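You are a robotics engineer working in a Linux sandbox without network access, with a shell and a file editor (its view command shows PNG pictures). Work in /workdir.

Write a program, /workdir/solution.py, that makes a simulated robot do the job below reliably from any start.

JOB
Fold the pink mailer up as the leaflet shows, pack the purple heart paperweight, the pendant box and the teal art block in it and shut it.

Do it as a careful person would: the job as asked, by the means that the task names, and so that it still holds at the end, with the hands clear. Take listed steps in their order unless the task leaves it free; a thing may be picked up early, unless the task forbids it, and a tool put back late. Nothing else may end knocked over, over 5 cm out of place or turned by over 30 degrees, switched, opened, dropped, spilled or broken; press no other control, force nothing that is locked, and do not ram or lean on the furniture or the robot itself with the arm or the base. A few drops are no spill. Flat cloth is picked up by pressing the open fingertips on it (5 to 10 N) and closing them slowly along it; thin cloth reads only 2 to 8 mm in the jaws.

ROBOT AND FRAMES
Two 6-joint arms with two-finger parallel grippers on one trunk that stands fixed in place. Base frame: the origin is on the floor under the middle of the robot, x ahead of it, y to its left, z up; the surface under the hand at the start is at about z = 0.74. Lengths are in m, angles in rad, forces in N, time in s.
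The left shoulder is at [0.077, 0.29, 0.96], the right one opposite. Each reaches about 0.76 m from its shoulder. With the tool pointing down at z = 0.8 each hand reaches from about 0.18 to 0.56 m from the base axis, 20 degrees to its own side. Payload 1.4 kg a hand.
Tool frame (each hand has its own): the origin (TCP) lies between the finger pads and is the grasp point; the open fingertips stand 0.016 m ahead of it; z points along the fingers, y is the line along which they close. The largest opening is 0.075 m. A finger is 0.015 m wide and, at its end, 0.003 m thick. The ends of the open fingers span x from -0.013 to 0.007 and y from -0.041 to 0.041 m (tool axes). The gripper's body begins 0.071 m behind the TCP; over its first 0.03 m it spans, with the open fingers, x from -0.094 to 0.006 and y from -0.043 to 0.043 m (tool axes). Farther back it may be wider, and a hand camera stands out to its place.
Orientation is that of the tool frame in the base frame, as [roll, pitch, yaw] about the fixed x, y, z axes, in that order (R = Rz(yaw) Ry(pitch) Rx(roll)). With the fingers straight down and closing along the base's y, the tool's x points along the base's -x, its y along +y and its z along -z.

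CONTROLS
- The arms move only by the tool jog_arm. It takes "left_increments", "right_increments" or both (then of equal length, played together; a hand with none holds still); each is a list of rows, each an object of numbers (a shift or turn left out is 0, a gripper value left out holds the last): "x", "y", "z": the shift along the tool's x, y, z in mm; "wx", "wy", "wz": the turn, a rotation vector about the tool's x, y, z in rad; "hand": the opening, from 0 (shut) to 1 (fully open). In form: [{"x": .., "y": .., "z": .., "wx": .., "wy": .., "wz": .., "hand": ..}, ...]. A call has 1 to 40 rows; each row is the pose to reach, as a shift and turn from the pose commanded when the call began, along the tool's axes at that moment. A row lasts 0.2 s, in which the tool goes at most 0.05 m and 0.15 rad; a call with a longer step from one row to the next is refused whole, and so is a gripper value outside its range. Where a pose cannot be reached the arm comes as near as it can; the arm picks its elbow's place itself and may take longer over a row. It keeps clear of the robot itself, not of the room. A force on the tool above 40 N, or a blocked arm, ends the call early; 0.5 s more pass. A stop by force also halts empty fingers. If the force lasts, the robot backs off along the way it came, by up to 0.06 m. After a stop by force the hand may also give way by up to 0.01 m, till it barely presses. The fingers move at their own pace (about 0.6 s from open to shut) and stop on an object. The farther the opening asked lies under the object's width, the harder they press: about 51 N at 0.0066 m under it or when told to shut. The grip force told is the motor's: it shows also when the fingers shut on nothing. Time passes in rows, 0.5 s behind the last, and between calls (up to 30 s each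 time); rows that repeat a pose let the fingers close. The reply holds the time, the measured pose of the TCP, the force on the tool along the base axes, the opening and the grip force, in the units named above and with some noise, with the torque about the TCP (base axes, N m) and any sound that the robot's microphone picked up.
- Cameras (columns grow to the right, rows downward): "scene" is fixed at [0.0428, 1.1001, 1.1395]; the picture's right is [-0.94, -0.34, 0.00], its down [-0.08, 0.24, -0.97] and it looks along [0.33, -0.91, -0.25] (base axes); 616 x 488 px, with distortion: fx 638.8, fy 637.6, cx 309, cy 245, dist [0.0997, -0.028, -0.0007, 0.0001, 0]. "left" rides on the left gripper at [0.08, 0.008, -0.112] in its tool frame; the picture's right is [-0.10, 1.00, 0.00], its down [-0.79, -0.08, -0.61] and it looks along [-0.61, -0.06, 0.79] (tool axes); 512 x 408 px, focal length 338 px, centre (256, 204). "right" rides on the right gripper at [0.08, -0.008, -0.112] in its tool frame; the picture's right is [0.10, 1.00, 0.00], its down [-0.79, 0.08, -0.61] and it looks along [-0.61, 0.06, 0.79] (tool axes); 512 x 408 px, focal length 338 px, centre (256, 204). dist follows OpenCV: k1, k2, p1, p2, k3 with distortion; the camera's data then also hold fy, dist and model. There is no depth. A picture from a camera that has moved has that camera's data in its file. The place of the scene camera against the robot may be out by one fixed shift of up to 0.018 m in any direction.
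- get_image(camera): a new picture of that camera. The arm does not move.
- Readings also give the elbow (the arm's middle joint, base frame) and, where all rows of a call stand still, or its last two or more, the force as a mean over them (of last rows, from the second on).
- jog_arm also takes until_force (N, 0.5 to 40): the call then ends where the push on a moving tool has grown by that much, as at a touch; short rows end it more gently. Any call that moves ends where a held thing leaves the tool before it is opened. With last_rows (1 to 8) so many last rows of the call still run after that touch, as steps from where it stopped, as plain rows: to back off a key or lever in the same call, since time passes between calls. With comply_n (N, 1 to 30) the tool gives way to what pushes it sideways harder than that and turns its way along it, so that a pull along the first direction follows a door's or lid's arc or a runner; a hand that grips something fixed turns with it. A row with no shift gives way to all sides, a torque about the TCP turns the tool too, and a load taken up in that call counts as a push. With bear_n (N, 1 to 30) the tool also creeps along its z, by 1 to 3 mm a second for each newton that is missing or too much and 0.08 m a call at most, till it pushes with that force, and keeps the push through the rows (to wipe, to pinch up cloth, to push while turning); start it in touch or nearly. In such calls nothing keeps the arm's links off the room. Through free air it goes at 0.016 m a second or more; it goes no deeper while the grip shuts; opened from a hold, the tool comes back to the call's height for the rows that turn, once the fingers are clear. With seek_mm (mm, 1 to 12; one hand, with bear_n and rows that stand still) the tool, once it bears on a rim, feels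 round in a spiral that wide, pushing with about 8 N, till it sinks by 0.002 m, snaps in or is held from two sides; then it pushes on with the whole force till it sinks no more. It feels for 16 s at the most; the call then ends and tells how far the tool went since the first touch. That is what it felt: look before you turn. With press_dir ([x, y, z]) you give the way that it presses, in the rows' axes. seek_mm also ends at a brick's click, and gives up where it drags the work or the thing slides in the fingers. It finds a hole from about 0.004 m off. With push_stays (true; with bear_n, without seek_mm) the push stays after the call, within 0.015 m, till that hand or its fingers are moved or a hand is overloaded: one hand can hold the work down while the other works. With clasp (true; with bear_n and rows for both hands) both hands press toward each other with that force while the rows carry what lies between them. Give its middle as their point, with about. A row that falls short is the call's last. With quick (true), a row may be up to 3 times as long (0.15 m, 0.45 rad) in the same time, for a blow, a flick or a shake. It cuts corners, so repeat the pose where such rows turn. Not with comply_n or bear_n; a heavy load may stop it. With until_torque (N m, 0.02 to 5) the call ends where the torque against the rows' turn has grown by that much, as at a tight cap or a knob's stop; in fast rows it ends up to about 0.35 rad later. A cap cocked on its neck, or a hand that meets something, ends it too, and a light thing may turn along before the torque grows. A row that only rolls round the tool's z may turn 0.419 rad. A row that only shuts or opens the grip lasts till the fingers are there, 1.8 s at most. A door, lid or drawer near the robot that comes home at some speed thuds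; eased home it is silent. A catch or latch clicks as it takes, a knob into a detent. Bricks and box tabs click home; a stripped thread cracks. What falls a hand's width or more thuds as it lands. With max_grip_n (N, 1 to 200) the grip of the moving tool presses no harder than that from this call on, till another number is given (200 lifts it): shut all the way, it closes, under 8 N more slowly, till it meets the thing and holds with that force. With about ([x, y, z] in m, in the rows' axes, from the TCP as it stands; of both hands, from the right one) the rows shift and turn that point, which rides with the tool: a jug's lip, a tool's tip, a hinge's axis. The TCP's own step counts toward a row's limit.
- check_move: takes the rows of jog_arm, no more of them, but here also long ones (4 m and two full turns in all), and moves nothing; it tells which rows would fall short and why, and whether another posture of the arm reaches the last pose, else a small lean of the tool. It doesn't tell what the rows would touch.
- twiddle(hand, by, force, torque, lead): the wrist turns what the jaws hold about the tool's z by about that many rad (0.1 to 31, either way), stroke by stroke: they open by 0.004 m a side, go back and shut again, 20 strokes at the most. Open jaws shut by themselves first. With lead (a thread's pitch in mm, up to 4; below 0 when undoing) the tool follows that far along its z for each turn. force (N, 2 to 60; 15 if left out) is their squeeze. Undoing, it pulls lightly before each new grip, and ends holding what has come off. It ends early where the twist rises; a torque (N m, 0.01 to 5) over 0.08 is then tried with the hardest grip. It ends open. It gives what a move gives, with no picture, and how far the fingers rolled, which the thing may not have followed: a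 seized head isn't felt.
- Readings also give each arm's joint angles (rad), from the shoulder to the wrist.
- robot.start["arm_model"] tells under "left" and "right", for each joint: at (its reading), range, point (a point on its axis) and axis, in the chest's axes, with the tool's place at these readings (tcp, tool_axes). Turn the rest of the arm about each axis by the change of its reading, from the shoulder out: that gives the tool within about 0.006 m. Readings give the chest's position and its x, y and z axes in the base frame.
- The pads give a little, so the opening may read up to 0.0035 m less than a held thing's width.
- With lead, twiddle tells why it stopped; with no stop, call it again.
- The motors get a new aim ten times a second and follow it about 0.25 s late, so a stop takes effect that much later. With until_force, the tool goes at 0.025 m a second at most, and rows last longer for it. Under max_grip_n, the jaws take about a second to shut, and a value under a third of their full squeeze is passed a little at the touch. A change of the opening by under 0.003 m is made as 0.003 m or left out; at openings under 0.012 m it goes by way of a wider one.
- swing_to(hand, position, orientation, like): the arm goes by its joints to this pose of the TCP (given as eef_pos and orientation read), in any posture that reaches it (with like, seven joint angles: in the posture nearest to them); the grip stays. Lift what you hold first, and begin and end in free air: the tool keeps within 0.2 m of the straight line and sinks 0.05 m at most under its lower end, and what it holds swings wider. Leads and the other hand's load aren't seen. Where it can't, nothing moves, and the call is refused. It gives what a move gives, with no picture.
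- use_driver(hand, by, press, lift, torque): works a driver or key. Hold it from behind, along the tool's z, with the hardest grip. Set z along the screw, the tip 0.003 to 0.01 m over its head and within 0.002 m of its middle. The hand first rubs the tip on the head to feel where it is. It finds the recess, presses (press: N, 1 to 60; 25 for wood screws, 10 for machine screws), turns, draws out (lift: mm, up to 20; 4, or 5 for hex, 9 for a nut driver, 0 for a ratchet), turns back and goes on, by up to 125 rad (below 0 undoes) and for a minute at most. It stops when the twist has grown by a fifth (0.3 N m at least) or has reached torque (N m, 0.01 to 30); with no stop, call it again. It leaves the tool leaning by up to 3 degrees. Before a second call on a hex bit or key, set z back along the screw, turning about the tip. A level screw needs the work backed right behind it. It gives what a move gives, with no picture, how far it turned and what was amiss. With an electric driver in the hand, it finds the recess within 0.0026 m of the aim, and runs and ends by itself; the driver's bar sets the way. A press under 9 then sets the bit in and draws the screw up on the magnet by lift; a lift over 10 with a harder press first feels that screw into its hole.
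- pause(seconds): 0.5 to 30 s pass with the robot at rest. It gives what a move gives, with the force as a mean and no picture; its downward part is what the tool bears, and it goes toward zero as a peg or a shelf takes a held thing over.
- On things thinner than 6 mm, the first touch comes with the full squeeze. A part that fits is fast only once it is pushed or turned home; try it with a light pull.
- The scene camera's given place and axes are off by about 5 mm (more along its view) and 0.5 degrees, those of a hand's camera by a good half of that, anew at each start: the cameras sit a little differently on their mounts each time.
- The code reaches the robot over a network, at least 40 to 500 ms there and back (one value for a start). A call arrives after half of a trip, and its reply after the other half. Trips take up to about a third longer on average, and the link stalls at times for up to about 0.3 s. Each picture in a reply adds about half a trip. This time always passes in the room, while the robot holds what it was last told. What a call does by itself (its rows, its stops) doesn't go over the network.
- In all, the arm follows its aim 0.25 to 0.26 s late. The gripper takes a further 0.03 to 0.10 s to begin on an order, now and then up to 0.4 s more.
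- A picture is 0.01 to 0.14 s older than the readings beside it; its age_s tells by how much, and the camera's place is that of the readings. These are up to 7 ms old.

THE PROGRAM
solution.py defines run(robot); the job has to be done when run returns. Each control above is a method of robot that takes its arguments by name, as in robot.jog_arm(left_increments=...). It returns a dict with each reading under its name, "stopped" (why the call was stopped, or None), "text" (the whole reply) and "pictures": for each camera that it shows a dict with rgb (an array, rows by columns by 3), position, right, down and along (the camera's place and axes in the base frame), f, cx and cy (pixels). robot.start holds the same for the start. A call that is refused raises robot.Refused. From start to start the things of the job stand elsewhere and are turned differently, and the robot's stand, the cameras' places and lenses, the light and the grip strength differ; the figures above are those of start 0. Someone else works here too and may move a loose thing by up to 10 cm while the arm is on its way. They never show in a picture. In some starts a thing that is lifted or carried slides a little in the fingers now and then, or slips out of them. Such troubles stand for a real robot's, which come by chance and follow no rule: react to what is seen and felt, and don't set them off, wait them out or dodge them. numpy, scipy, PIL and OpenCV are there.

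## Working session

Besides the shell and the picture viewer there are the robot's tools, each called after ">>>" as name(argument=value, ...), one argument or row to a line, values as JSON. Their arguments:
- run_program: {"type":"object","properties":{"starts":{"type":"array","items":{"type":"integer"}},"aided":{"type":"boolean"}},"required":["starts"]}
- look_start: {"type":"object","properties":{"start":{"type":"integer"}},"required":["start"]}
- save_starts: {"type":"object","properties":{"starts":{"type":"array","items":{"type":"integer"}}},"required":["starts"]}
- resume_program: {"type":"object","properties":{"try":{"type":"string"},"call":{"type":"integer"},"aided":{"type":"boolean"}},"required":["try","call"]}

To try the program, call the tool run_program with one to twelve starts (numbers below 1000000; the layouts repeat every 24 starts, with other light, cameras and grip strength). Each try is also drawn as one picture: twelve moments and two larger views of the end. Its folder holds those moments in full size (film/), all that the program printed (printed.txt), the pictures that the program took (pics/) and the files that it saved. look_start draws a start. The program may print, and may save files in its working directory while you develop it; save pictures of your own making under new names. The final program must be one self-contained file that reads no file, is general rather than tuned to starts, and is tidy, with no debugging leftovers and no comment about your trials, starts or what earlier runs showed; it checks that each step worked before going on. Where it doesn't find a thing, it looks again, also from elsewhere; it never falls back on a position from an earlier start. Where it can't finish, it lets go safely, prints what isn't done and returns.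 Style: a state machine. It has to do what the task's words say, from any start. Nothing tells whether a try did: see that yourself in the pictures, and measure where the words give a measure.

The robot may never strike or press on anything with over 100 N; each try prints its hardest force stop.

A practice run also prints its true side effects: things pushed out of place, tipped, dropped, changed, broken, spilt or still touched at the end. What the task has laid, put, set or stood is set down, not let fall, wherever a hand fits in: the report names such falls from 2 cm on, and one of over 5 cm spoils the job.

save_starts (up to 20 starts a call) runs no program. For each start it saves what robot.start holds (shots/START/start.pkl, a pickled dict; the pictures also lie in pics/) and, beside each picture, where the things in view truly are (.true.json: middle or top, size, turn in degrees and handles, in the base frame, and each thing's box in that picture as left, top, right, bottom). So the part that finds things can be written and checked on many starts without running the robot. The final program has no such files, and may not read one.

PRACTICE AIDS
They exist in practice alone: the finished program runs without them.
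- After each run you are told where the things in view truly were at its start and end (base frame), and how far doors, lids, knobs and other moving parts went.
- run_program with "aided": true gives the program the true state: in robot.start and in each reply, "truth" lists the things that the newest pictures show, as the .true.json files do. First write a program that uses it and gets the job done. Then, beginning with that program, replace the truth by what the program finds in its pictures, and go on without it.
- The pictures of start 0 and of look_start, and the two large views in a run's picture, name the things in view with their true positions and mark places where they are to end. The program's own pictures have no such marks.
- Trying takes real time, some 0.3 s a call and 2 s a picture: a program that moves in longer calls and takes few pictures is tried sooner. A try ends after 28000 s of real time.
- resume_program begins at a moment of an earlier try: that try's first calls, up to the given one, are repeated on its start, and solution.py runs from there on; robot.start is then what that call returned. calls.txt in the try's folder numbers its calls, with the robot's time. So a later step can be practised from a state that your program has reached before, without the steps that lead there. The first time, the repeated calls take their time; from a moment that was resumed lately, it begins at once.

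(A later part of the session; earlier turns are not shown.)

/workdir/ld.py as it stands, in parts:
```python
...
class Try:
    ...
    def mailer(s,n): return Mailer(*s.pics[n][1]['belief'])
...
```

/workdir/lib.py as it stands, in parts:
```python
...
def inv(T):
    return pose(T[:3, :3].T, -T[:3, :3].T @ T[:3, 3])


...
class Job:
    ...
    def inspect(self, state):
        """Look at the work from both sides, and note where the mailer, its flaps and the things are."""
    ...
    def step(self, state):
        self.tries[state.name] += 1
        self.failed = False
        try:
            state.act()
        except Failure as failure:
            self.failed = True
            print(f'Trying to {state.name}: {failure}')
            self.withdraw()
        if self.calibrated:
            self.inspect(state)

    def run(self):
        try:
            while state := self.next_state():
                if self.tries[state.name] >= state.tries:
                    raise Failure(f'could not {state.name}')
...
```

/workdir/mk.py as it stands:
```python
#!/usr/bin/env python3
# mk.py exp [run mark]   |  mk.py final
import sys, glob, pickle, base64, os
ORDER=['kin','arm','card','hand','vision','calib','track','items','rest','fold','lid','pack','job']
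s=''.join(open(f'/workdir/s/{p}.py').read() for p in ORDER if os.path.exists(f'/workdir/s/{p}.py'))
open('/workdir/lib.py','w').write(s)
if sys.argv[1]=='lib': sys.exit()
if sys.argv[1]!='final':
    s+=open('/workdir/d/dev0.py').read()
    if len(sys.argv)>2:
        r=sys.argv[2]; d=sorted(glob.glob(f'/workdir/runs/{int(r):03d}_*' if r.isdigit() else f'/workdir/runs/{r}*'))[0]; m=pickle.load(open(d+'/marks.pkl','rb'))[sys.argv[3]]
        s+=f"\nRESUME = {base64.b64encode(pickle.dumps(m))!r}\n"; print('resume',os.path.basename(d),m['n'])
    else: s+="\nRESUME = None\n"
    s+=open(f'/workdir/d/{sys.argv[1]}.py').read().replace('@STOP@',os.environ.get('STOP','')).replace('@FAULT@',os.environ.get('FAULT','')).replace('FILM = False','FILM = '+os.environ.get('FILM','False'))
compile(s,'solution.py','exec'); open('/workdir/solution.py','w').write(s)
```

```bash
cd /workdir && cat s/lid.py s/hand.py; grep -n "def \|^class" s/fold.py; sed -n '/^Slot/,$p' s/items.py | head -0; cat s/items.py
```

```text
# ---- Shutting the lid ----------------------------------------------------------------------------


class Closer(Folder):
    """The moves that shut the folded mailer. One hand bears on a side wall meanwhile."""
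    lid_is_home = False

    def wing(self, hand):
        """Turn a wing in with the wrist, then squeeze it against the lid so that its crease sets."""
        name, h = 'wing' + hand.tag, hand.sign

        def on_wing(angle):
            return self.mailer.panel(name, {name: angle}) @ hand_pose(mm(h * 103, 167.4, 1.5), [-h * np.sin(55 * DEG), -np.cos(55 * DEG), 0], h * UP)

        def astride(x, y):
            return self.mailer.panel('lid') @ hand_pose(mm(h * x, 155, 53 - y), [-h * np.sin(62 * DEG), -np.cos(62 * DEG), 0], h * UP)

        with self.borne_on(self.other(hand)):
            first = self.mailer.angles[name]
            if first < 45:
                hand.go(shift(mm(0, -40, 0)) @ drawn_back(on_wing(first), .075), gap=.037)
                hand.pinch(on_wing(first), .037, 30)
                hand.follow([on_wing(a) for a in np.r_[sweep(first, 108, 7), 108, sweep(108, 60, 8)]])
                hand.let_go(.022, .04)
            hand.go(shift(mm(0, 0, 10)) @ astride(135, 10), astride(115, 41), gap=.036)
            hand.go(astride(48, 41), speed=.06)
            hand.follow([astride(48, y) for y in (43, 45, 47, 47)], 0., max_grip_n=12)
            self.rig.pause(3)
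            hand.follow([astride(48, y) for y in (45, 43, 41, 41)], .036)
            hand.go(astride(130, 41), speed=.08)
            hand.go(astride(150, 0))

    def crease_tuck(self):
        """Take the tuck flap by its edge and turn it forward with the wrist, while the lid leans back."""
        def at(angles):
            return self.mailer.panel('tuck', dict(zip(('lid', 'tuck'), angles))) @ hand_pose(
                mm(-25, 238, 1.5), [np.cos(44 * DEG), -np.sin(44 * DEG), 0], -UP)

        first, most, last = (self.mailer.angles['lid'], self.mailer.angles['tuck']), (-38, 116), (4, 70)
        with self.borne_on(self.right):
            self.left.pinch(at(first), .04, 30, .05)
            self.left.follow([at(angles) for angles in np.linspace(first, most, 18)])
            self.rig.pause(10)
            self.left.follow([at(angles) for angles in np.linspace(most, last, 7)])
            self.left.let_go(.024, .05)
            self.left.rest()

    def shut(self):
        """Straddle the tuck flap's crease: one finger bends the flap in behind the front wall, the other presses the lid home."""
        def tips(lid, tuck):
            return [tip_on(name, self.mailer, 0, y, 0, {'lid': lid, 'tuck': tuck}) for name, y in (('lid', 182), ('tuck', 238))]

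        def at(point, finger, slope, gap):
            turn = rot(X * slope)
            return hand_pose(point, turn @ lean(X, 54), turn @ Y, TIP + [0, finger * gap / 2, 0])

        def leading(angles):
            on_lid, on_tuck = tips(*angles)
            span = on_lid - on_tuck
            slope, gap = max(np.arctan2(span[2], span[1]), -5 * DEG), np.linalg.norm(span)
            levers = [(tips(*(angles + step))[1] - on_tuck)[1:] / DEG for step in np.eye(2)]
            moments = np.clip((angles - first) / 35, 0, 1) * [.17, .13]
            return at(on_tuck, -1, slope, gap), gap, np.r_[0, np.linalg.solve(levers, moments)]

        hand = self.left
        first = lid, tuck = np.array([self.mailer.angles['lid'], self.mailer.angles['tuck']])
        stops = [first, (np.clip(lid + 4, 30, 48), tuck + 6), (47, max(tuck + 8, 88)), (50, 104), (52, 114), (61, 113), (68, 108)]
        poses, gaps, pushes = zip(*[leading(angles) for a, b in zip(stops, stops[1:]) for angles in np.linspace(a, b, 6, endpoint=False)])
        lids = np.r_[68, 68, 69, np.linspace(70, 91, 8)]
        opening = np.interp(lids, [68, 76], [gaps[-1] + .006, .068])
        with self.borne_on(self.right, 84, -12, .06, 65):
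            hand.go(shift(.012 * UP) @ drawn_back(poses[0], .055), shift(.012 * UP) @ poses[0], gap=gaps[0])
            with suppress(Slipped):  # the lid may lag behind the finger
                hand.follow(poses, gaps, pushes, max_grip_n=12)
            if np.linalg.norm(hand.where() - apply(poses[-1], TIP)) > .014:
                hand.follow(poses[::-2], gaps[::-2])
                raise Failure('the lid jams')
        hand.follow([at(tips(a, 90)[0], 1, np.interp(a, [68, 80], [30, 8]) * DEG, gap) for a, gap in zip(lids, opening)], opening, -4 * UP)
        hand.follow([hand.goal] * 3, pushes=-6 * UP)
        hand.go(drawn_back(hand.goal, .09))

    def press_lid(self):
        """Press on the front edge of the lid, and feel whether it goes down to the walls."""
        T = hand_pose(mm(0, -36, 62), lean(X, 15), Y)
        self.left.go(shift(.06 * UP) @ T, shift(.03 * UP) @ T, gap=0)
        self.left.follow(self.left.line(T, speed=.04), pushes=-2 * UP)
        self.left.bear(T, 12)
        self.lid_is_home = self.left.where()[2] < .067
        self.left.go(T, shift(.05 * UP) @ T)


# ---- Moves of one hand ---------------------------------------------------------------------------

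UP = np.array([0, 0, 1.])
X, Y = np.eye(3)[:2]
TIP = np.array([.003, 0, .016])
FULL_GAP = .075


def mm(*values):
    return np.array(values, float) / 1000


def shift(vector):
    return pose(p=vector)


def hand_pose(point, pointing, closing, on=TIP):
    """Tool pose whose fingers point and close as given, with the tool's point `on` at `point`."""
    z = unit(pointing)
    y = unit(np.asarray(closing, float) - z * (z @ closing))
    R = np.array([np.cross(y, z), y, z]).T
    return pose(R, np.asarray(point) - R @ on)


def drawn_back(T, distance):
    return T @ shift([0, 0, -distance])


def lean(towards, degrees):
    """The direction that leans from straight down towards a level direction."""
    return np.cos(degrees * DEG) * -UP + np.sin(degrees * DEG) * unit([*towards[:2], 0])


def sweep(first, last, step):
    return np.linspace(first, last, int(abs(last - first) / step) + 2)


def park_pose(sign):
    return pose(DOWN, [.26, -sign * .36, .98])


def rest_pose(sign):
    """Where a hand waits and looks at the work place."""
    heading = unit([-sign, .8, 0])
    return on_table(*WORK_PLACE) @ hand_pose(mm(sign * 165, -70, 215), lean(heading, 10), np.cross(UP, heading))


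class Room:
    frame = np.eye(4)


ROOM = Room()


class Hand:
    """One hand, moved about in the frame of a thing. Its sign is that of the mailer's x on its side."""

    def __init__(self, rig, side, thing):
        self.rig, self.side, self.arm, self.thing = rig, side, rig[side], thing
        self.sign, self.tag = (1, 'R') if side == 'right' else (-1, 'L')

    @property
    def goal(self):
        """The pose to which the hand was last sent."""
        return inv(self.thing.frame) @ self.arm.goal

    def where(self, on=TIP):
        return apply(inv(self.thing.frame) @ self.arm.loaded(), on)

    def rows(self, poses, gaps=None, pushes=(0, 0, 0)):
        """Rows through these poses; the joints are led on by as much as they give under the pushes."""
        frame, q, rows = self.thing.frame, self.arm.aim_q, []
        hands = np.broadcast_to(self.arm.hand if gaps is None else np.divide(gaps, FULL_GAP), len(poses))
        for T, hand, push in zip(poses, hands, np.broadcast_to(pushes, (len(poses), 3))):
            q, short = self.arm.solve(frame @ T, q)
            if short > .004:
                raise Failure(f'the {self.side} hand cannot reach {np.round((frame @ T)[:3, 3], 3)}')
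            rows.append((q + self.arm.give(q, frame[:3, :3] @ push), float(hand), frame @ T))
        return rows

    def follow(self, poses, gaps=None, pushes=(0, 0, 0), **options):
        self.rig.play({self.side: self.rows(poses, gaps, pushes)}, **options)

    def line(self, *goals, speed=.16):
        """Poses, one for each row, along straight lines through the goals."""
        poses = [self.goal]
        for B in goals:
            A = poses[-1]
            seconds = max(np.linalg.norm(B[:3, 3] - A[:3, 3]) / speed, np.linalg.norm(rotvec(A[:3, :3].T @ B[:3, :3])) / .6)
            count = max(1, int(np.ceil(seconds / .2)))
            poses += [blend(A, B, (k + 1) / count) for k in range(count)]
        return poses

    def go(self, *goals, gap=None, speed=.16):
        self.follow(self.line(*goals, speed=speed), gap)

    def swing(self, T, slack=.004):
        """Go through free air to this pose, or to within `slack` of it."""
        q, short = self.arm.solve(self.thing.frame @ T, self.arm.chain.at)
        if short > slack:
            raise Failure(f'the {self.side} hand cannot reach {np.round((self.thing.frame @ T)[:3, 3], 3)}')
        if np.abs(q - self.arm.aim_q).max() > .005:
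            self.rig.swing(self.side, np.clip(q, *(self.arm.chain.range + [.02, -.02]).T))

    def rise(self, by):
        """Go straight up, or as nearly so as the arm can."""
        T = shift(by * UP) @ self.goal
        try:
            self.go(T)
        except Failure:
            self.swing(T, .05)

    def park(self):
        self.swing(inv(self.thing.frame) @ park_pose(self.sign))

    def rest(self):
        self.go(inv(self.thing.frame) @ rest_pose(self.sign), gap=FULL_GAP)

    def look(self):
        return View(self.rig.robot.get_image(camera=self.side)['pictures'][self.side], self.arm)

    def grip(self, gap, force=200):
        self.rig.play({self.side: [(self.arm.aim_q, gap / FULL_GAP, self.arm.goal)] * 2}, max_grip_n=force)

    def bear(self, T, force, aside=(0, 0, 0)):
        """Bear on what the fingertips touch at T with this force, then push aside as well."""
        push = .7 * force
        self.follow([T] * 4, pushes=np.outer([.2, .6, 1, 1], -push * UP))
        push += np.clip(.7 * (force - self.arm.force[2]), -.4 * force, .4 * force)
        self.follow([T] * 3, pushes=np.outer([.4, .8, 1], aside) - push * UP)

    def pinch(self, T, gap=.035, force=45, approach=.06):
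        """Take hold of card at T."""
        self.go(drawn_back(T, approach), gap=gap)
        self.go(T, speed=.09)
        self.grip(0, force)
        if not .0012 < self.arm.gap < .013:
            raise Failure(f'the {self.side} hand did not get hold of the card')

    def let_go(self, gap=.03, back=.06):
        self.grip(gap)
        self.go(drawn_back(self.goal, back))

    def free(self):
        """Stop pushing, wherever the hand is, let go and draw back."""
        here = inv(self.thing.frame) @ self.arm.loaded()
        self.follow([here] * 2)
        if .001 < self.arm.gap < .02:
            self.grip(self.arm.gap + .02)
        if self.where()[2] < .17:
            self.go(drawn_back(here, .07))
6:def tip_on(name, mailer, x, y, off, angles):
11:class Flap:
14:    def __init__(self, hand, crease, inward, length, closing, aside):
18:    def along(self, angle):
22:    def edge(self, angle):
25:    def pose(self, point, forward, aside):
28:    def pry(self, preload, top=28):
30:        def at(angle, outside=0., height=0.):
47:    def fold(self, first, top, preload, force):
51:        def at(angle, away=(0, 0, 0)):
57:        def push(angle):
69:class Folder:
72:    def __init__(self, rig, mailer):
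76:    def other(self, hand):
79:    def hold_down(self, x, y, aside, back=0., force=19):
84:    def leave_floor(self):
87:    def stand_up(self, name, flap, preload, top, force):
93:    def front_wall(self):
97:    def handle(self):
102:    def on_handle(self, back):
106:    def turn_back_wall(self, angle, down=6):
111:    def hold_back_wall(self):
119:    def drop_back_wall(self, angle):
124:    def ratchet(self, angle):
131:    def raise_back_wall(self):
137:    def set_level(self):
139:        def at(tipped):
148:    def on_front_wall(self, hand, angle):
152:    def hold_front_wall(self, hand, down=7):
157:    def carry_home(self):
159:        def awkwardness(hand):
169:    def ear(self, hand, wall, top=172):
174:        def at(angle, away=(0, 0, 0)):
189:    def borne_on(self, hand, x=76, y=-15, gap=.04, tilt=55):
211:    def astride(self, hand, z, x=85., y=-12, tilt=27):
214:    def on_roll(self, hand, outer, curl, tilt, gap, off):
221:    def roll(self, hand):
238:    def reroll(self, hand):
242:        def at(x, z, tilt, gap):
253:    def squeeze(self, hand):
269:    def seat(self, hand, clicks):
283:    def side_wall(self, hand, clicks):


# ---- Seeing the things to pack -------------------------------------------------------------------


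def rectangle(half_x, half_y, y=0.):
    return mm(*[(a * half_x, y + b * half_y) for a in (1, -1) for b in (1, -1)])


def half_heart(order):
    """The square of the heart with one of its lobes."""
    turns = np.linspace(-90, 90, 9) * DEG
    return mm((-24, -24), (-24, 8), *(np.c_[np.cos(turns), np.sin(turns)] * 16 + [8, -8]))[:, ::order]


def ring(inner, outer):
    distance = np.hypot(*np.mgrid[-12:13, -12:13]) * CELL
    kernel = ((distance >= inner) & (distance <= outer)).astype('f4')
    return kernel / kernel.sum()


Grasp = namedtuple('Grasp', 'pose width heading tilt')
# Where a thing is lowered into the mailer, the hand's lean, how far it is then slid back, and the limits within which it has to lie (mm).
Slot = namedtuple('Slot', 'x y tilt slide right front')


def prism(outline, height):
    return np.array([(*corner, z) for corner in outline for z in (0, height)])


class Item:
    """A thing to be packed: a flat prism of convex parts, known by its colour. Its origin is under its middle."""
    HEIGHT = .016
    ON_EDGE = [prism(rectangle(23, 8), .04)]

    def __init__(self, name, parts, colour, size, slot, waist=0.):
        self.name, self.colour, self.size, self.slot, self.waist = name, colour, mm(*size), slot, waist
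        self.parts = [prism(part, self.HEIGHT) for part in parts]
        self.frame, self.packed, self.on_edge, self.crowding = None, False, False, np.zeros(3)
        self.tried, self.nudges = [], 0

    def lose(self):
        """Forget where it is, so that it is looked for."""
        self.frame, self.packed, self.on_edge = None, False, False

    @property
    def corners(self):
        return apply(self.frame, np.vstack(self.parts))

    def grasps(self, tilts):
        """The ways to take it across two opposite sides, in its own frame."""
        for heading in (X, Y, -X, -Y):
            closing = np.cross(UP, heading)
            for tilt in tilts:
                point = np.clip(self.waist * heading.sum() + .002, -.006, .004) * heading + .004 * UP
                yield Grasp(hand_pose(point, lean(heading, tilt), closing), np.abs(closing[:2]) @ self.size, heading, tilt)

    def evidence(self, view):
        """For each pixel: 1 where it has this thing's colour, -1 where it shows table or card."""
        mine = self.colour(view) * 1.
        _, patches, stats, _ = cv2.connectedComponentsWithStats(cv2.morphologyEx(view.pink.astype('u1'), cv2.MORPH_OPEN, np.ones((4, 4))))
        card = (patches > 0) & (stats[patches, cv2.CC_STAT_AREA] > 3000)
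        streaks = np.where(cv2.morphologyEx((mine > 0).astype('u1'), cv2.MORPH_CLOSE, np.ones((13, 13))), .8, -.3)
        evidence = np.where((view.blue | card) & (mine < 1), -1, np.where(mine > 0, 1, streaks))
        return cv2.GaussianBlur(evidence.astype('f4'), (0, 0), 1.2) * view.free()

    def seen_in(self, view, mailer, parts):
        """How clearly the view shows this thing in this shape (0 to 1), and its pose there."""
        walls = shows_walls(view, mailer)
        evidence = self.evidence(view)
        mine, ground = (view.from_above(image, self.HEIGHT) for image in (self.colour(view) * (evidence > 0) * ~walls, (evidence < -.6) | walls))
        alone = cv2.filter2D(mine, -1, ring(0, .018)) * cv2.filter2D(ground, -1, ring(.04, .055))
        guesses = [] if self.frame is None else [place_of(self.frame)]
        guesses += [(*GRID.reshape(-1, 3)[alone.argmax(), :2], yaw * DEG) for yaw in range(0, 360, 30) if alone.max() > .24]
        if not guesses:
            return 0., None
        cover = outline_sum(view, evidence * ~walls, parts)
        level = shift(THICK * UP * on_floor([*guesses[-1][:2], TABLE], mailer))

        def placed(state):
            return level @ on_table(state['x'] / 1000, state['y'] / 1000, state['yaw'] * DEG)

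        def score(state):
            return cover(placed(state))[0]

        steps = [{'x': 1}, {'y': 1}, {'yaw': 2}, {'x': .7, 'y': .7}, {'x': .7, 'y': -.7}]
        seeds = [climb(score, dict(x=x * 1000, y=y * 1000, yaw=yaw / DEG), steps[:3], (4, 2)) for x, y, yaw in guesses]
        T = placed(max((climb(score, seed, steps, (2, 1, .5)) for seed in sorted(seeds, key=score)[-4:]), key=score))
        total, area = cover(T)
        return total / (area + 100), T

    def still_there(self, view):
        total, area = outline_sum(view, self.evidence(view), self.parts)(self.frame)
        return total > .15 * area

    def find(self, views, mailer, least, on_edge=False):
        """Note where this thing lies or stands, if one of the views shows it clearly enough."""
        clearness, T = max((self.seen_in(view, mailer, self.ON_EDGE if on_edge else self.parts) for view in views), key=lambda seen: seen[0])
        if clearness > least:
            self.frame, self.packed, self.on_edge = T, mailer.is_box and on_floor(T[:3, 3], mailer), on_edge
            self.crowding = crowding(apply(inv(mailer.frame), self.corners), self.slot) * self.packed
        return bool(clearness > least)


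def outline_sum(view, evidence, parts):
    """A function that sums the evidence in the outline of these parts at a pose, and tells the outline's area."""
    to_camera = inv(view.camera())

    def summed(T):
        corners = [view.pixels(apply(to_camera @ T, part)).clip(-2000, 2000) for part in parts]
        low = np.clip(np.vstack(corners).min(0), 0, np.array(evidence.shape[::-1]) - 1).astype(int)
        high = np.maximum(np.vstack(corners).max(0).astype(int) + 2, low + 1)
        patch = evidence[low[1]:high[1], low[0]:high[0]]
        outline = np.zeros(patch.shape, 'u1')
        for part in corners:
            cv2.fillConvexPoly(outline, cv2.convexHull(((part - low) * 16).astype('i4')), 1, shift=4)
        return patch[outline > 0].sum(), cv2.contourArea(cv2.convexHull(np.vstack(corners).astype('f4')))
    return summed


def on_floor(point, mailer):
    return bool((np.abs(apply(inv(mailer.frame), point)[:2]) < [HALF_X, HALF_Y]).all())


def crowding(corners, slot):
    """The shift that takes a packed thing out of the room which the wings, the tuck flap and the later things need."""
    x, y, _ = corners.T * 1000
    need = mm(max(-70 - x.min(), 0) - max(x.max() - slot.right, 0), max(slot.front - y.min(), 0), 0)
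    return need + .008 * np.sign(need)


def shows_walls(view, mailer):
    """The pixels that show a raised panel of the mailer."""
    poses = mailer.poses()
    raised = [False] + [apply(T, slab.mean(0))[2] > TABLE + .012 for T, slab in zip(poses, SLABS)]
    return np.array(raised)[Sketch(view, 1).draw(poses)]


def purple(view):
    return (view.yellow < -.18) & (view.red > .05) & (view.red + view.yellow < .4)


def red_on_black(view):
    black = (view.bright < .4 * np.percentile(view.bright, 75)) & ~view.blue & (view.red > -.1)
    others = cv2.dilate(cv2.morphologyEx((purple(view) | teal(view)).astype('u1'), cv2.MORPH_OPEN, np.ones((3, 3))), np.ones((7, 7)))
    return np.maximum((view.red > .75) & (view.yellow < .2), .3 * (black | (view.red > .5) & (view.yellow < .25))) * (others == 0)


def teal(view):
    return (view.red < -.36) & (view.yellow > -.12)


def make_items():
    return [Item('purple heart paperweight', [half_heart(1), half_heart(-1)], purple, (48, 48), Slot(-32, -14, 24, 0, 3, -48), -.008),
            Item('pendant box', [rectangle(27.5, 22.5)], red_on_black, (55, 45), Slot(24, 25, 45, 13, 70, -3)),
            Item('teal art block', [rectangle(22.5, 22.5)], teal, (45, 45), Slot(27, -23, 20, 11, 70, -48))]
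```

```bash
cd /workdir && sed -n 69,92p s/fold.py; sed -n 148,212p s/fold.py; sed -n '/MARK pack_three_things3/,/MARK find_things_to_pack4/p' runs/094_start409/trace.txt | cut -c1-200
```

```text
class Folder:
    """The moves that fold the mailer. One hand always holds it while the other works."""

    def __init__(self, rig, mailer):
        self.rig, self.mailer = rig, mailer
        self.left, self.right = (Hand(rig, side, mailer) for side in SIDES)

    def other(self, hand):
        return self.left if hand is self.right else self.right

    def hold_down(self, x, y, aside, back=0., force=19):
        T = hand_pose(mm(x, y, 3), lean([-1, -back, 0], 42), -Y)
        self.right.go(shift(.03 * UP) @ T, shift(.006 * UP) @ T, shift(.003 * UP) @ T, gap=0)
        self.right.bear(T, force, aside)

    def leave_floor(self):
        self.right.go(shift(mm(20, 0, 60)) @ self.right.goal, shift(mm(110, -35, 110)) @ self.right.goal)

    def stand_up(self, name, flap, preload, top, force):
        first = self.mailer.angles[name]
        if first > 9 or any(flap.pry(preload) for _ in range(3)):
            flap.fold(max(first, 12), top, .7 * preload, force)
        self.leave_floor()

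    def on_front_wall(self, hand, angle):
        pointing = [-hand.sign * np.sin(40 * DEG), np.cos(40 * DEG), 0]
        return self.mailer.panel('front', {'front': angle}) @ hand_pose(mm(hand.sign * 45, -90, 1.5), pointing, -hand.sign * UP)

    def hold_front_wall(self, hand, down=7):
        hand.pinch(self.on_front_wall(hand, self.mailer.angles['front']))
        hand.follow([self.on_front_wall(hand, 90)] * 2, pushes=-down * UP)
        self.mailer.angles['front'] = 90

    def carry_home(self):
        """Take the mailer by its front wall and slide it back to the work place."""
        def awkwardness(hand):
            short = hand.arm.solve(self.mailer.frame @ drawn_back(self.on_front_wall(hand, 90), .06), hand.arm.chain.at)[1]
            return short + .01 * hand.sign * self.mailer.place[1]

        hand = min(self.left, self.right, key=awkwardness)
        self.hold_front_wall(hand, 0)
        hand.go(inv(self.mailer.frame) @ on_table(*WORK_PLACE) @ hand.goal, speed=.05)
        hand.free()
        self.mailer.place = WORK_PLACE.copy()

    def ear(self, hand, wall, top=172):
        """Fold an ear in with the shut fingers, from outside. The back wall, which nothing holds, sways with the push."""
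        name, h = f'{wall} ear{hand.tag}', hand.sign
        heading = [-h, .2, 0]

        def at(angle, away=(0, 0, 0)):
            back = np.interp(angle, [-20, 70, 150, 172], [self.mailer.angles['back'], 75, 60, 38])
            point = tip_on(name, self.mailer, h * 116, 86.5 if wall == 'back' else -86.5, 5.5, {name: angle, 'back': back})
            return hand_pose(point + mm(*away), lean(heading, 38), np.cross(UP, heading))

        self.hold_front_wall(self.other(hand))
        first, wide = min(self.mailer.angles[name] - 28, 55), -14 * (wall == 'front')
        hand.go(at(first, (h * 50, wide - 15, 60)), at(first, (h * 35, wide, 0)), gap=0)
        hand.follow(hand.line(at(first, (0, wide, 0)), at(first)) + [at(a) for a in sweep(first, top, 10)] + [at(top)])
        self.rig.pause(10)
        hand.go(at(120), at(95), at(95, (h * 30, 0, 50)))
        hand.rest()
        self.other(hand).free()

    @contextmanager
    def borne_on(self, hand, x=76, y=-15, gap=.04, tilt=55):
        """Bear on the top of a side wall meanwhile. Fingertips that slip off it or too far in are set down anew."""
        point = mm(hand.sign * x, y, min(64, 9 + .7 * x))
        for _ in range(3):
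            T = hand_pose(point, lean(-hand.sign * X, tilt), -hand.sign * Y)
            clear = shift(mm(hand.sign * 50, -20, 70)) @ T
            hand.go(clear, shift(.02 * UP) @ T, gap=gap)
            hand.follow([shift(.008 * UP) @ T, T, T, T], pushes=np.outer([0, 0, 0, -1.5], UP))
            hand.bear(T, 19)
            inward, _, height = hand.where() * [hand.sign, 0, 1]
            if height > .05 and inward > (.08 if x > 80 else .06):
                break
            hand.go(drawn_back(T, .02))
            point += -hand.sign * .003 * X if height < .05 else (height - point[2]) * UP + hand.sign * .001 * X
        else:
            raise Failure(f'the {hand.side} hand finds no hold on the side wall')
        yield
        try:
            hand.go(T, shift(mm(hand.sign * 5, 0, 20)) @ T, clear)
        except Slipped:  # card has settled between the other hand's fingers
            hand.go(clear)

    def astride(self, hand, z, x=85., y=-12, tilt=27):
        return hand_pose(mm(hand.sign * x, y, z), lean(Y, tilt), -X)
MARK pack_three_things3 420
 421   832 stroke.park.swing.swing | 
 422   833 stroke.park.swing.swing | 
 423   835 slide.stroke.swing.swing | 
 424   837 pack_next.slide.stroke purp=(402, 27, 754, -136.0, 2) |  M=417,-11,-91,t2 |r [15 40 24] d[ 2 -2 -1] g0.0/43 F2
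 425   839 pack_next.slide.stroke purp=(402, 27, 752, -136.0, 1) pend=(437, -31, 751, 176.0, 1) | lid=-4 M=418,-11,-90,t1 |r [12 46 22] d[-2  4  3] g0.0/43 F7
 426   840 pack_next.slide.stroke purp=(416, 17, 752, -128.0, 1) pend=(454, -35, 751, -179.0, 1) |  M=433,-16,-85,t1 |r [14 60 22] d[0 6 3] g0.0/43 F4
 427   842 pack_next.slide.stroke | lid=-1 M=434,-16,-85,t0 |r [ 12   4 136] d[-1 -1 -2] g0.0/42 F1
 428   844 stroke.park.swing.swing | 
 429   847 inspect.rest |  |r [167 -78 215] d[ 1 -4  0] g75.0/0 F3
 430   850 inspect.rest |  |l [-167  -80  215] d[-2 -3  0] g74.7/0 F2
 431     0 inspect.look | 
 432     0 inspect.look | 
      # BELIEF [434. -12. -84.] front earR=94 back earR=86 topR=84 innerR=94 front earL=84 tip=1 [[426, 34, -91, 'P'], None, [410, -370, 169]] cpu 1
MARK find_things_to_pack4 432
```

```bash
cd /workdir && cat > tmp/t4.py <<'EOF'
from tmp.ed import *
sub('job','''        self.failed = False
        try:
            state.act()''','''        self.failed, before = False, self.mailer.frame
        try:
            state.act()''')
sub('job','''            self.inspect(state)

''','''            self.inspect(state)
        for item in self.items:
            if item.packed:  # it goes where the mailer goes
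                item.frame = self.mailer.frame @ inv(before) @ item.frame

''')
EOF
./py tmp/t4.py; sed -n '/^class Mailer/,$p' s/card.py; ./py mk.py j1
```

```text
class Mailer:
    """What is known of the mailer: its place (x, y, yaw) and the angles of its creases (degrees)."""

    def __init__(self, place, angles=None, tipped=0.):
        self.place, self.tipped = np.array(place, float), tipped
        self.angles = dict.fromkeys(PANELS, 0.) | (angles or {})

    @property
    def frame(self):
        return on_table(*self.place)

    @property
    def astray(self):
        """The shift and turn that would bring it to the work place."""
        x, y, yaw = WORK_PLACE - self.place
        return np.array([x, y, wrapped(yaw)])

    @property
    def is_box(self):
        return self.angles['outerL'] > 70

    def curl(self, tag):
        return self.angles['top' + tag] + self.angles['inner' + tag]

    def is_rolled(self, tag):
        return self.angles['outer' + tag] > 78 and self.curl(tag) > 155

    def panel(self, name, angles=None):
        """Pose of a panel in the mailer's frame, with some creases at other angles."""
        return panel_poses(self.angles | (angles or {}))[name]

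    def poses(self):
        """Poses of all panels in the base frame."""
        tipped = hinge([0, HALF_Y, 0], [-1, 0, 0], self.tipped * DEG)
        return self.frame @ tipped @ np.array(list(panel_poses(self.angles).values())[1:])
```

>>> run_program(
  starts=[420,421,422,423,424,425,426,427,428,429,430,431],
  aided=true,
)

```text
start 420: the program ran to its end; ended at 1185 s after 530 calls; force stops 0; side effects: none; picture: runs/096_start420/film.png
truly, at the start (base frame, m): pink mailer middle [0.408, -0.047, 0.741], turned -93.0 degrees; purple heart paperweight middle [0.336, 0.128, 0.748], turned -157.0 degrees; pink mailer inside top [0.412, -0.048, 0.743], turned -93.0 degrees; pendant box middle [0.608, 0.159, 0.748], turned -143.0 degrees; teal art block middle [0.394, -0.347, 0.748], turned -40.0 degrees; pink mailer right front ear middle [0.323, -0.15, 0.741], turned to -0.0 degrees (shut 90.0, open 0.0); pink mailer right outer wall middle [0.402, -0.165, 0.741], turned to -0.0 degrees (shut 90.0, open 0.0); pink mailer right wall top middle [0.4, -0.197, 0.741], turned to -0.0 degrees (shut 90.0, open 0.0); pink mailer left front ear middle [0.336, 0.064, 0.741], turned to -0.0 degrees (shut 90.0, open 0.0); pink mailer right inner wall middle [0.398, -0.228, 0.741], turned to -0.0 degrees (shut 90.0, open 0.0); pink mailer front wall middle [0.328, -0.043, 0.741], turned to 0.0 degrees (shut 90.0, open 0.0); pink mailer left outer wall middle [0.415, 0.07, 0.741], turned to -0.0 degrees (shut 90.0, open 0.0); pink mailer left wall top middle [0.417, 0.102, 0.741], turned to -0.0 degrees (shut 90.0, open 0.0); pink mailer left inner wall middle [0.419, 0.134, 0.741], turned to -0.0 degrees (shut 90.0, open 0.0); pink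 mailer right back ear middle [0.481, -0.159, 0.741], turned to 0.0 degrees (shut 90.0, open 0.0); pink mailer back wall middle [0.489, -0.052, 0.741], turned to -0.0 degrees (shut 90.0, open 0.0)
truly, at the end (base frame, m): pink mailer left wall top middle [0.429, 0.079, 0.799], turned to 93.8 degrees (shut 90.0, open 0.0); pink mailer right wall top middle [0.432, -0.092, 0.799], turned to 94.8 degrees (shut 90.0, open 0.0); pink mailer left outer wall middle [0.429, 0.082, 0.771], turned to 89.5 degrees (shut 90.0, open 0.0); pink mailer left lid wing middle [0.43, 0.068, 0.776], turned to 98.1 degrees (shut 90.0, open 0.0); pink mailer left inner wall middle [0.429, 0.075, 0.771], turned to 85.5 degrees (shut 90.0, open 0.0); pink mailer right outer wall middle [0.432, -0.095, 0.771], turned to 89.5 degrees (shut 90.0, open 0.0); pink mailer right lid wing middle [0.433, -0.081, 0.776], turned to 98.0 degrees (shut 90.0, open 0.0); pink mailer right inner wall middle [0.432, -0.088, 0.771], turned to 84.4 degrees (shut 90.0, open 0.0); pink mailer lid middle [0.431, -0.006, 0.797], turned to 91.5 degrees (shut 90.0, open 0.0); pink mailer front wall middle [0.379, -0.007, 0.77], turned to 89.2 degrees (shut 90.0, open 0.0); pink mailer tuck flap middle [0.382, -0.007, 0.769], turned to 88.1 degrees (shut 90.0, open 0.0); pink mailer back wall middle [0.481, -0.006, 0.771], turned to 91.2 degrees (shut 90.0, open 0.0); gold paste cup middle [0.41, 0.44, 0.768], turned -40.0 degrees; small riser cup middle [0.493, 0.44, 0.76], turned -20.0 degrees; red paste cup middle [0.576, 0.44, 0.768], turned -90.0 degrees; small riser cup middle [0.41, 0.525, 0.76], turned -90.0 degrees
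truly, parts that move: pink mailer right front ear turns from 90 (shut) to 0 (open) degrees: -0 at the start, -24.1 to 158.3 on the way, 89.4 at the end; pink mailer right outer wall turns from 90 (shut) to 0 (open) degrees: -0 at the start, -0 to 90.1 on the way, 89.5 at the end; pink mailer right wall top turns from 90 (shut) to 0 (open) degrees: -0 at the start, -0 to 95.3 on the way, 94.8 at the end; pink mailer left front ear turns from 90 (shut) to 0 (open) degrees: -0 at the start, -24.1 to 156 on the way, 89.4 at the end; pink mailer right inner wall turns from 90 (shut) to 0 (open) degrees: -0 at the start, -0 to 110.7 on the way, 84.4 at the end; pink mailer front wall turns from 90 (shut) to 0 (open) degrees: 0 at the start, 0 to 145 on the way, 89.2 at the end; pink mailer left outer wall turns from 90 (shut) to 0 (open) degrees: -0 at the start, -0.1 to 90.2 on the way, 89.5 at the end; pink mailer left wall top turns from 90 (shut) to 0 (open) degrees: -0 at the start, -0.4 to 95.1 on the way, 93.8 at the end
STOP 419 pack.carry._dsd.set_down stopped in row 5 (right hand): the force on the tool changed by as much as was asked; the 
The mailer is folded, packed and shut.

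start 421: the program ran to its end; ended at 1036 s after 509 calls; force stops 0; side effects: none; picture: runs/096_start421/film.png
truly, at the start (base frame, m): pink mailer middle [0.361, -0.119, 0.741], turned -74.0 degrees; purple heart paperweight middle [0.356, 0.189, 0.748], turned 20.0 degrees; pink mailer inside top [0.365, -0.118, 0.743], turned -74.0 degrees; pendant box middle [0.706, 0.13, 0.748], turned -39.0 degrees; teal art block middle [0.351, -0.415, 0.748], turned -125.0 degrees; pink mailer left inner wall middle [0.31, 0.055, 0.741], turned to -0.0 degrees (shut 90.0, open 0.0); pink mailer left wall top middle [0.319, 0.025, 0.741], turned to -0.0 degrees (shut 90.0, open 0.0); pink mailer left front ear middle [0.255, -0.038, 0.741], turned to -0.0 degrees (shut 90.0, open 0.0); pink mailer left outer wall middle [0.328, -0.006, 0.741], turned to -0.0 degrees (shut 90.0, open 0.0); pink mailer left back ear middle [0.407, 0.006, 0.741], turned to 0.0 degrees (shut 90.0, open 0.0); pink mailer front wall middle [0.284, -0.141, 0.741], turned to 0.0 degrees (shut 90.0, open 0.0); pink mailer right front ear middle [0.315, -0.244, 0.741], turned to -0.0 degrees (shut 90.0, open 0.0); pink mailer back wall middle [0.438, -0.097, 0.741], turned to -0.0 degrees (shut 90.0, open 0.0); pink mailer right outer wall middle [0.394, -0.232, 0.741], turned to -0.0 degrees (shut 90.0, open 0.0); pink mailer left lid wing middle [0.487, 0.02, 0.741], turned to 0.0 degrees (shut 90.0, open 0.0); pink mailer right wall top middle [0.403, -0.263, 0.741], turned to -0.0 degrees (shut 90.0, open 0.0)
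truly, at the end (base frame, m): pink mailer middle [0.431, -0.001, 0.741], turned -90.0 degrees; pink mailer left wall top middle [0.43, 0.084, 0.799], turned to 93.7 degrees (shut 90.0, open 0.0); pink mailer right wall top middle [0.431, -0.086, 0.799], turned to 94.8 degrees (shut 90.0, open 0.0); pink mailer left outer wall middle [0.43, 0.088, 0.771], turned to 89.5 degrees (shut 90.0, open 0.0); pink mailer left lid wing middle [0.431, 0.073, 0.776], turned to 98.0 degrees (shut 90.0, open 0.0); pink mailer left inner wall middle [0.43, 0.08, 0.771], turned to 85.6 degrees (shut 90.0, open 0.0); pink mailer right outer wall middle [0.431, -0.089, 0.771], turned to 89.5 degrees (shut 90.0, open 0.0); pink mailer right lid wing middle [0.432, -0.075, 0.776], turned to 97.0 degrees (shut 90.0, open 0.0); pink mailer right inner wall middle [0.431, -0.082, 0.771], turned to 84.4 degrees (shut 90.0, open 0.0); pink mailer lid middle [0.431, -0.001, 0.797], turned to 91.5 degrees (shut 90.0, open 0.0); pink mailer front wall middle [0.379, -0.001, 0.77], turned to 89.3 degrees (shut 90.0, open 0.0); pink mailer tuck flap middle [0.382, -0.001, 0.769], turned to 88.1 degrees (shut 90.0, open 0.0); pink mailer back wall middle [0.481, -0.001, 0.771], turned to 91.2 degrees (shut 90.0, open 0.0); gold paste cup middle [0.36, 0.44, 0.768], turned -40.0 degrees; small riser cup middle [0.443, 0.44, 0.76], turned -20.0 degrees; red paste cup middle [0.526, 0.44, 0.768], turned -90.0 degrees
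truly, parts that move: pink mailer left inner wall turns from 90 (shut) to 0 (open) degrees: -0 at the start, -0 to 110.6 on the way, 85.6 at the end; pink mailer left wall top turns from 90 (shut) to 0 (open) degrees: -0 at the start, -0 to 95.2 on the way, 93.7 at the end; pink mailer left front ear turns from 90 (shut) to 0 (open) degrees: -0 at the start, -23 to 158.3 on the way, 89.4 at the end; pink mailer left outer wall turns from 90 (shut) to 0 (open) degrees: -0 at the start, -0 to 90.5 on the way, 89.5 at the end; pink mailer left back ear turns from 90 (shut) to 0 (open) degrees: 0 at the start, -0.1 to 166.6 on the way, 89.5 at the end; pink mailer front wall turns from 90 (shut) to 0 (open) degrees: 0 at the start, 0 to 144.6 on the way, 89.3 at the end; pink mailer right front ear turns from 90 (shut) to 0 (open) degrees: -0 at the start, -23 to 158.8 on the way, 89.4 at the end; pink mailer back wall turns from 90 (shut) to 0 (open) degrees: -0 at the start, -0 to 91.3 on the way, 91.2 at the end
The mailer is folded, packed and shut.

start 422: the program ran to its end; ended at 1057 s after 557 calls; force stops 0; side effects: none; picture: runs/096_start422/film.png
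truly, at the start (base frame, m): pink mailer middle [0.467, 0.013, 0.741], turned 123.0 degrees; purple heart paperweight middle [0.429, 0.232, 0.748], turned -171.0 degrees; pink mailer inside top [0.463, 0.011, 0.743], turned 123.0 degrees; pendant box middle [0.684, 0.107, 0.748], turned 132.0 degrees; teal art block middle [0.471, -0.484, 0.748], turned 168.0 degrees; pink mailer lid middle [0.332, -0.073, 0.741], turned to -0.0 degrees (shut 90.0, open 0.0); pink mailer tuck flap middle [0.269, -0.113, 0.741], turned to -0.0 degrees (shut 90.0, open 0.0); pink mailer left lid wing middle [0.385, -0.156, 0.741], turned to 0.0 degrees (shut 90.0, open 0.0); pink mailer back wall middle [0.399, -0.03, 0.741], turned to -0.0 degrees (shut 90.0, open 0.0); pink mailer right lid wing middle [0.279, 0.009, 0.741], turned to 0.0 degrees (shut 90.0, open 0.0); gold paste cup middle [0.41, 0.39, 0.768], turned -40.0 degrees; pink mailer left back ear middle [0.458, -0.12, 0.741], turned to 0.0 degrees (shut 90.0, open 0.0); small riser cup middle [0.41, 0.475, 0.76], turned -90.0 degrees; pink mailer right back ear middle [0.342, 0.061, 0.741], turned to 0.0 degrees (shut 90.0, open 0.0); pink mailer left outer wall middle [0.53, -0.086, 0.741], turned to -0.0 degrees (shut 90.0, open 0.0); silver paste cup middle [0.493, 0.475, 0.768], turned 10.0 degrees
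truly, at the end (base frame, m): pink mailer left wall top middle [0.425, 0.08, 0.799], turned to 94.1 degrees (shut 90.0, open 0.0); pink mailer right wall top middle [0.425, -0.091, 0.799], turned to 94.8 degrees (shut 90.0, open 0.0); pink mailer left outer wall middle [0.425, 0.083, 0.771], turned to 89.5 degrees (shut 90.0, open 0.0); pink mailer left lid wing middle [0.426, 0.069, 0.776], turned to 97.2 degrees (shut 90.0, open 0.0); pink mailer right outer wall middle [0.425, -0.094, 0.771], turned to 89.5 degrees (shut 90.0, open 0.0); pink mailer left inner wall middle [0.425, 0.076, 0.771], turned to 85.2 degrees (shut 90.0, open 0.0); pink mailer right lid wing middle [0.427, -0.08, 0.776], turned to 97.6 degrees (shut 90.0, open 0.0); pink mailer right inner wall middle [0.425, -0.087, 0.771], turned to 84.5 degrees (shut 90.0, open 0.0); pink mailer lid middle [0.426, -0.005, 0.797], turned to 91.5 degrees (shut 90.0, open 0.0); pink mailer front wall middle [0.373, -0.006, 0.77], turned to 89.2 degrees (shut 90.0, open 0.0); pink mailer tuck flap middle [0.376, -0.006, 0.769], turned to 88.1 degrees (shut 90.0, open 0.0); pink mailer back wall middle [0.476, -0.005, 0.771], turned to 91.2 degrees (shut 90.0, open 0.0); gold paste cup middle [0.41, 0.39, 0.768], turned -40.0 degrees; small riser cup middle [0.493, 0.39, 0.76], turned -20.0 degrees; red paste cup middle [0.576, 0.39, 0.768], turned -90.0 degrees; small riser cup middle [0.41, 0.475, 0.76], turned -90.0 degrees
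truly, parts that move: pink mailer lid turns from 90 (shut) to 0 (open) degrees: -0 at the start, -28.1 to 91.5 on the way, 91.5 at the end; pink mailer tuck flap turns from 90 (shut) to 0 (open) degrees: -0 at the start, -0 to 115.9 on the way, 88.1 at the end; pink mailer left lid wing turns from 90 (shut) to 0 (open) degrees: 0 at the start, 0 to 172 on the way, 97.2 at the end; pink mailer back wall turns from 90 (shut) to 0 (open) degrees: -0 at the start, -0.1 to 91.3 on the way, 91.2 at the end; pink mailer right lid wing turns from 90 (shut) to 0 (open) degrees: 0 at the start, -0.1 to 172 on the way, 97.6 at the end; pink mailer left back ear turns from 90 (shut) to 0 (open) degrees: 0 at the start, 0 to 167 on the way, 89.5 at the end; pink mailer right back ear turns from 90 (shut) to 0 (open) degrees: 0 at the start, -0.2 to 148.5 on the way, 89.4 at the end; pink mailer left outer wall turns from 90 (shut) to 0 (open) degrees: -0 at the start, -0 to 90 on the way, 89.5 at the end
The mailer is folded, packed and shut.

start 423: the program ran to its end; ended at 970 s after 510 calls; force stops 1, the hardest at 40 N; side effects: none; picture: runs/096_start423/film.png
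truly, at the start (base frame, m): pink mailer middle [0.413, -0.051, 0.741], turned -73.0 degrees; purple heart paperweight middle [0.583, 0.201, 0.748], turned 102.0 degrees; pink mailer inside top [0.416, -0.05, 0.743], turned -73.0 degrees; pendant box middle [0.479, 0.228, 0.748], turned 121.0 degrees; teal art block middle [0.503, -0.333, 0.748], turned 84.0 degrees; pink mailer right front ear middle [0.368, -0.177, 0.741], turned to -0.0 degrees (shut 90.0, open 0.0); pink mailer left inner wall middle [0.36, 0.122, 0.741], turned to -0.0 degrees (shut 90.0, open 0.0); pink mailer right outer wall middle [0.447, -0.164, 0.741], turned to -0.0 degrees (shut 90.0, open 0.0); pink mailer left wall top middle [0.369, 0.092, 0.741], turned to -0.0 degrees (shut 90.0, open 0.0); pink mailer front wall middle [0.336, -0.075, 0.741], turned to 0.0 degrees (shut 90.0, open 0.0); pink mailer right wall top middle [0.456, -0.195, 0.741], turned to -0.0 degrees (shut 90.0, open 0.0); pink mailer left outer wall middle [0.379, 0.061, 0.741], turned to -0.0 degrees (shut 90.0, open 0.0); pink mailer right inner wall middle [0.465, -0.225, 0.741], turned to -0.0 degrees (shut 90.0, open 0.0); pink mailer left back ear middle [0.457, 0.074, 0.741], turned to 0.0 degrees (shut 90.0, open 0.0); pink mailer left front ear middle [0.306, 0.029, 0.741], turned to -0.0 degrees (shut 90.0, open 0.0); pink mailer right back ear middle [0.519, -0.131, 0.741], turned to 0.0 degrees (shut 90.0, open 0.0)
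truly, at the end (base frame, m): pink mailer left wall top middle [0.422, 0.086, 0.799], turned to 93.8 degrees (shut 90.0, open 0.0); pink mailer right wall top middle [0.423, -0.085, 0.799], turned to 94.8 degrees (shut 90.0, open 0.0); pink mailer left outer wall middle [0.422, 0.089, 0.771], turned to 89.5 degrees (shut 90.0, open 0.0); pink mailer left lid wing middle [0.423, 0.075, 0.776], turned to 96.9 degrees (shut 90.0, open 0.0); pink mailer left inner wall middle [0.422, 0.082, 0.771], turned to 85.4 degrees (shut 90.0, open 0.0); pink mailer right outer wall middle [0.423, -0.088, 0.771], turned to 89.5 degrees (shut 90.0, open 0.0); pink mailer right lid wing middle [0.424, -0.074, 0.776], turned to 96.9 degrees (shut 90.0, open 0.0); pink mailer right inner wall middle [0.423, -0.081, 0.771], turned to 84.5 degrees (shut 90.0, open 0.0); pink mailer lid middle [0.423, 0.001, 0.797], turned to 91.5 degrees (shut 90.0, open 0.0); pink mailer front wall middle [0.371, 0.0, 0.77], turned to 89.3 degrees (shut 90.0, open 0.0); pink mailer tuck flap middle [0.374, 0.0, 0.769], turned to 88.1 degrees (shut 90.0, open 0.0); pink mailer back wall middle [0.473, 0.001, 0.771], turned to 91.2 degrees (shut 90.0, open 0.0); red paste cup middle [0.576, 0.49, 0.768], turned -90.0 degrees
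truly, parts that move: pink mailer right front ear turns from 90 (shut) to 0 (open) degrees: -0 at the start, -21.9 to 157.5 on the way, 89.4 at the end; pink mailer left inner wall turns from 90 (shut) to 0 (open) degrees: -0 at the start, -0 to 111.4 on the way, 85.4 at the end; pink mailer right outer wall turns from 90 (shut) to 0 (open) degrees: -0 at the start, -0.1 to 90 on the way, 89.5 at the end; pink mailer left wall top turns from 90 (shut) to 0 (open) degrees: -0 at the start, -0.1 to 95.1 on the way, 93.8 at the end; pink mailer front wall turns from 90 (shut) to 0 (open) degrees: 0 at the start, 0 to 144.2 on the way, 89.3 at the end; pink mailer right wall top turns from 90 (shut) to 0 (open) degrees: -0 at the start, -0 to 95.1 on the way, 94.8 at the end; pink mailer left outer wall turns from 90 (shut) to 0 (open) degrees: -0 at the start, -0 to 90.3 on the way, 89.5 at the end; pink mailer right inner wall turns from 90 (shut) to 0 (open) degrees: -0 at the start, -0 to 111.3 on the way, 84.5 at the end
STOP 116 front_wall.stand_up.pry stopped in row 4 (right hand): the force on the tool passed its limit at 40 N (the reading
Trying to stand the front wall up: stopped in row 4 (right hand): the force on the tool passed its limit at 40 N (the readings are from after the stop); the commanded pose is now the measured one
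The mailer is folded, packed and shut.

start 424: the program ran to its end; ended at 1021 s after 518 calls; force stops 0; side effects: none; picture: runs/096_start424/film.png
truly, at the start (base frame, m): pink mailer middle [0.476, -0.124, 0.741], turned -84.0 degrees; purple heart paperweight middle [0.306, 0.204, 0.748], turned 0.0 degrees; pink mailer inside top [0.48, -0.123, 0.743], turned -84.0 degrees; pendant box middle [0.616, 0.105, 0.748], turned -48.0 degrees; teal art block middle [0.392, -0.353, 0.748], turned 131.0 degrees; pink mailer front wall middle [0.396, -0.132, 0.741], turned to 0.0 degrees (shut 90.0, open 0.0); pink mailer right front ear middle [0.408, -0.239, 0.741], turned to -0.0 degrees (shut 90.0, open 0.0); pink mailer left front ear middle [0.386, -0.025, 0.741], turned to -0.0 degrees (shut 90.0, open 0.0); pink mailer left inner wall middle [0.457, 0.057, 0.741], turned to -0.0 degrees (shut 90.0, open 0.0); pink mailer right outer wall middle [0.488, -0.24, 0.741], turned to -0.0 degrees (shut 90.0, open 0.0); pink mailer left wall top middle [0.461, 0.026, 0.741], turned to -0.0 degrees (shut 90.0, open 0.0); pink mailer right wall top middle [0.491, -0.273, 0.741], turned to -0.0 degrees (shut 90.0, open 0.0); pink mailer left outer wall middle [0.464, -0.007, 0.741], turned to -0.0 degrees (shut 90.0, open 0.0); pink mailer right inner wall middle [0.495, -0.304, 0.741], turned to -0.0 degrees (shut 90.0, open 0.0); pink mailer back wall middle [0.556, -0.115, 0.741], turned to -0.0 degrees (shut 90.0, open 0.0); pink mailer right back ear middle [0.566, -0.222, 0.741], turned to 0.0 degrees (shut 90.0, open 0.0)
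truly, at the end (base frame, m): pink mailer left wall top middle [0.439, 0.077, 0.799], turned to 93.9 degrees (shut 90.0, open 0.0); pink mailer right wall top middle [0.44, -0.093, 0.799], turned to 94.9 degrees (shut 90.0, open 0.0); pink mailer left outer wall middle [0.439, 0.081, 0.771], turned to 89.5 degrees (shut 90.0, open 0.0); pink mailer left lid wing middle [0.44, 0.067, 0.776], turned to 95.5 degrees (shut 90.0, open 0.0); pink mailer left inner wall middle [0.439, 0.074, 0.771], turned to 85.3 degrees (shut 90.0, open 0.0); pink mailer right outer wall middle [0.44, -0.096, 0.771], turned to 89.5 degrees (shut 90.0, open 0.0); pink mailer right lid wing middle [0.441, -0.082, 0.776], turned to 96.4 degrees (shut 90.0, open 0.0); pink mailer right inner wall middle [0.44, -0.089, 0.771], turned to 84.4 degrees (shut 90.0, open 0.0); pink mailer lid middle [0.44, -0.008, 0.797], turned to 91.4 degrees (shut 90.0, open 0.0); pink mailer front wall middle [0.387, -0.008, 0.77], turned to 89.2 degrees (shut 90.0, open 0.0); pink mailer tuck flap middle [0.39, -0.008, 0.769], turned to 88.2 degrees (shut 90.0, open 0.0); pink mailer back wall middle [0.49, -0.007, 0.771], turned to 91.3 degrees (shut 90.0, open 0.0); gold paste cup middle [0.36, 0.44, 0.768], turned -40.0 degrees; small riser cup middle [0.443, 0.44, 0.76], turned -20.0 degrees; red paste cup middle [0.526, 0.44, 0.768], turned -90.0 degrees; small riser cup middle [0.36, 0.525, 0.76], turned -90.0 degrees
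truly, parts that move: pink mailer front wall turns from 90 (shut) to 0 (open) degrees: 0 at the start, 0 to 144.2 on the way, 89.2 at the end; pink mailer right front ear turns from 90 (shut) to 0 (open) degrees: -0 at the start, -21.9 to 159.3 on the way, 89.4 at the end; pink mailer left front ear turns from 90 (shut) to 0 (open) degrees: -0 at the start, -21.9 to 158.5 on the way, 89.4 at the end; pink mailer left inner wall turns from 90 (shut) to 0 (open) degrees: -0 at the start, -0 to 110.6 on the way, 85.3 at the end; pink mailer right outer wall turns from 90 (shut) to 0 (open) degrees: -0 at the start, -0 to 90.4 on the way, 89.5 at the end; pink mailer left wall top turns from 90 (shut) to 0 (open) degrees: -0 at the start, -0 to 95.2 on the way, 93.9 at the end; pink mailer right wall top turns from 90 (shut) to 0 (open) degrees: -0 at the start, -0 to 95.2 on the way, 94.9 at the end; pink mailer left outer wall turns from 90 (shut) to 0 (open) degrees: -0 at the start, -0.1 to 90.2 on the way, 89.5 at the end
The mailer is folded, packed and shut.

start 425: the program ran to its end; ended at 1155 s after 563 calls; force stops 0; side effects: none; picture: runs/096_start425/film.png
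truly, at the start (base frame, m): pink mailer middle [0.477, -0.018, 0.741], turned -67.0 degrees; purple heart paperweight middle [0.341, 0.23, 0.748], turned 125.0 degrees; pink mailer inside top [0.481, -0.017, 0.743], turned -67.0 degrees; pendant box middle [0.494, 0.246, 0.748], turned 69.0 degrees; teal art block middle [0.332, -0.241, 0.748], turned -54.0 degrees; pink mailer right front ear middle [0.447, -0.148, 0.741], turned to -0.0 degrees (shut 90.0, open 0.0); pink mailer front wall middle [0.404, -0.05, 0.741], turned to 0.0 degrees (shut 90.0, open 0.0); pink mailer right outer wall middle [0.524, -0.126, 0.741], turned to -0.0 degrees (shut 90.0, open 0.0); pink mailer right wall top middle [0.537, -0.156, 0.741], turned to -0.0 degrees (shut 90.0, open 0.0); pink mailer left inner wall middle [0.406, 0.148, 0.741], turned to -0.0 degrees (shut 90.0, open 0.0); pink mailer left front ear middle [0.362, 0.049, 0.741], turned to -0.0 degrees (shut 90.0, open 0.0); pink mailer right inner wall middle [0.549, -0.185, 0.741], turned to -0.0 degrees (shut 90.0, open 0.0); pink mailer left wall top middle [0.418, 0.119, 0.741], turned to -0.0 degrees (shut 90.0, open 0.0); pink mailer left outer wall middle [0.431, 0.09, 0.741], turned to -0.0 degrees (shut 90.0, open 0.0); pink mailer right back ear middle [0.593, -0.085, 0.741], turned to 0.0 degrees (shut 90.0, open 0.0); pink mailer back wall middle [0.551, 0.014, 0.741], turned to -0.0 degrees (shut 90.0, open 0.0)
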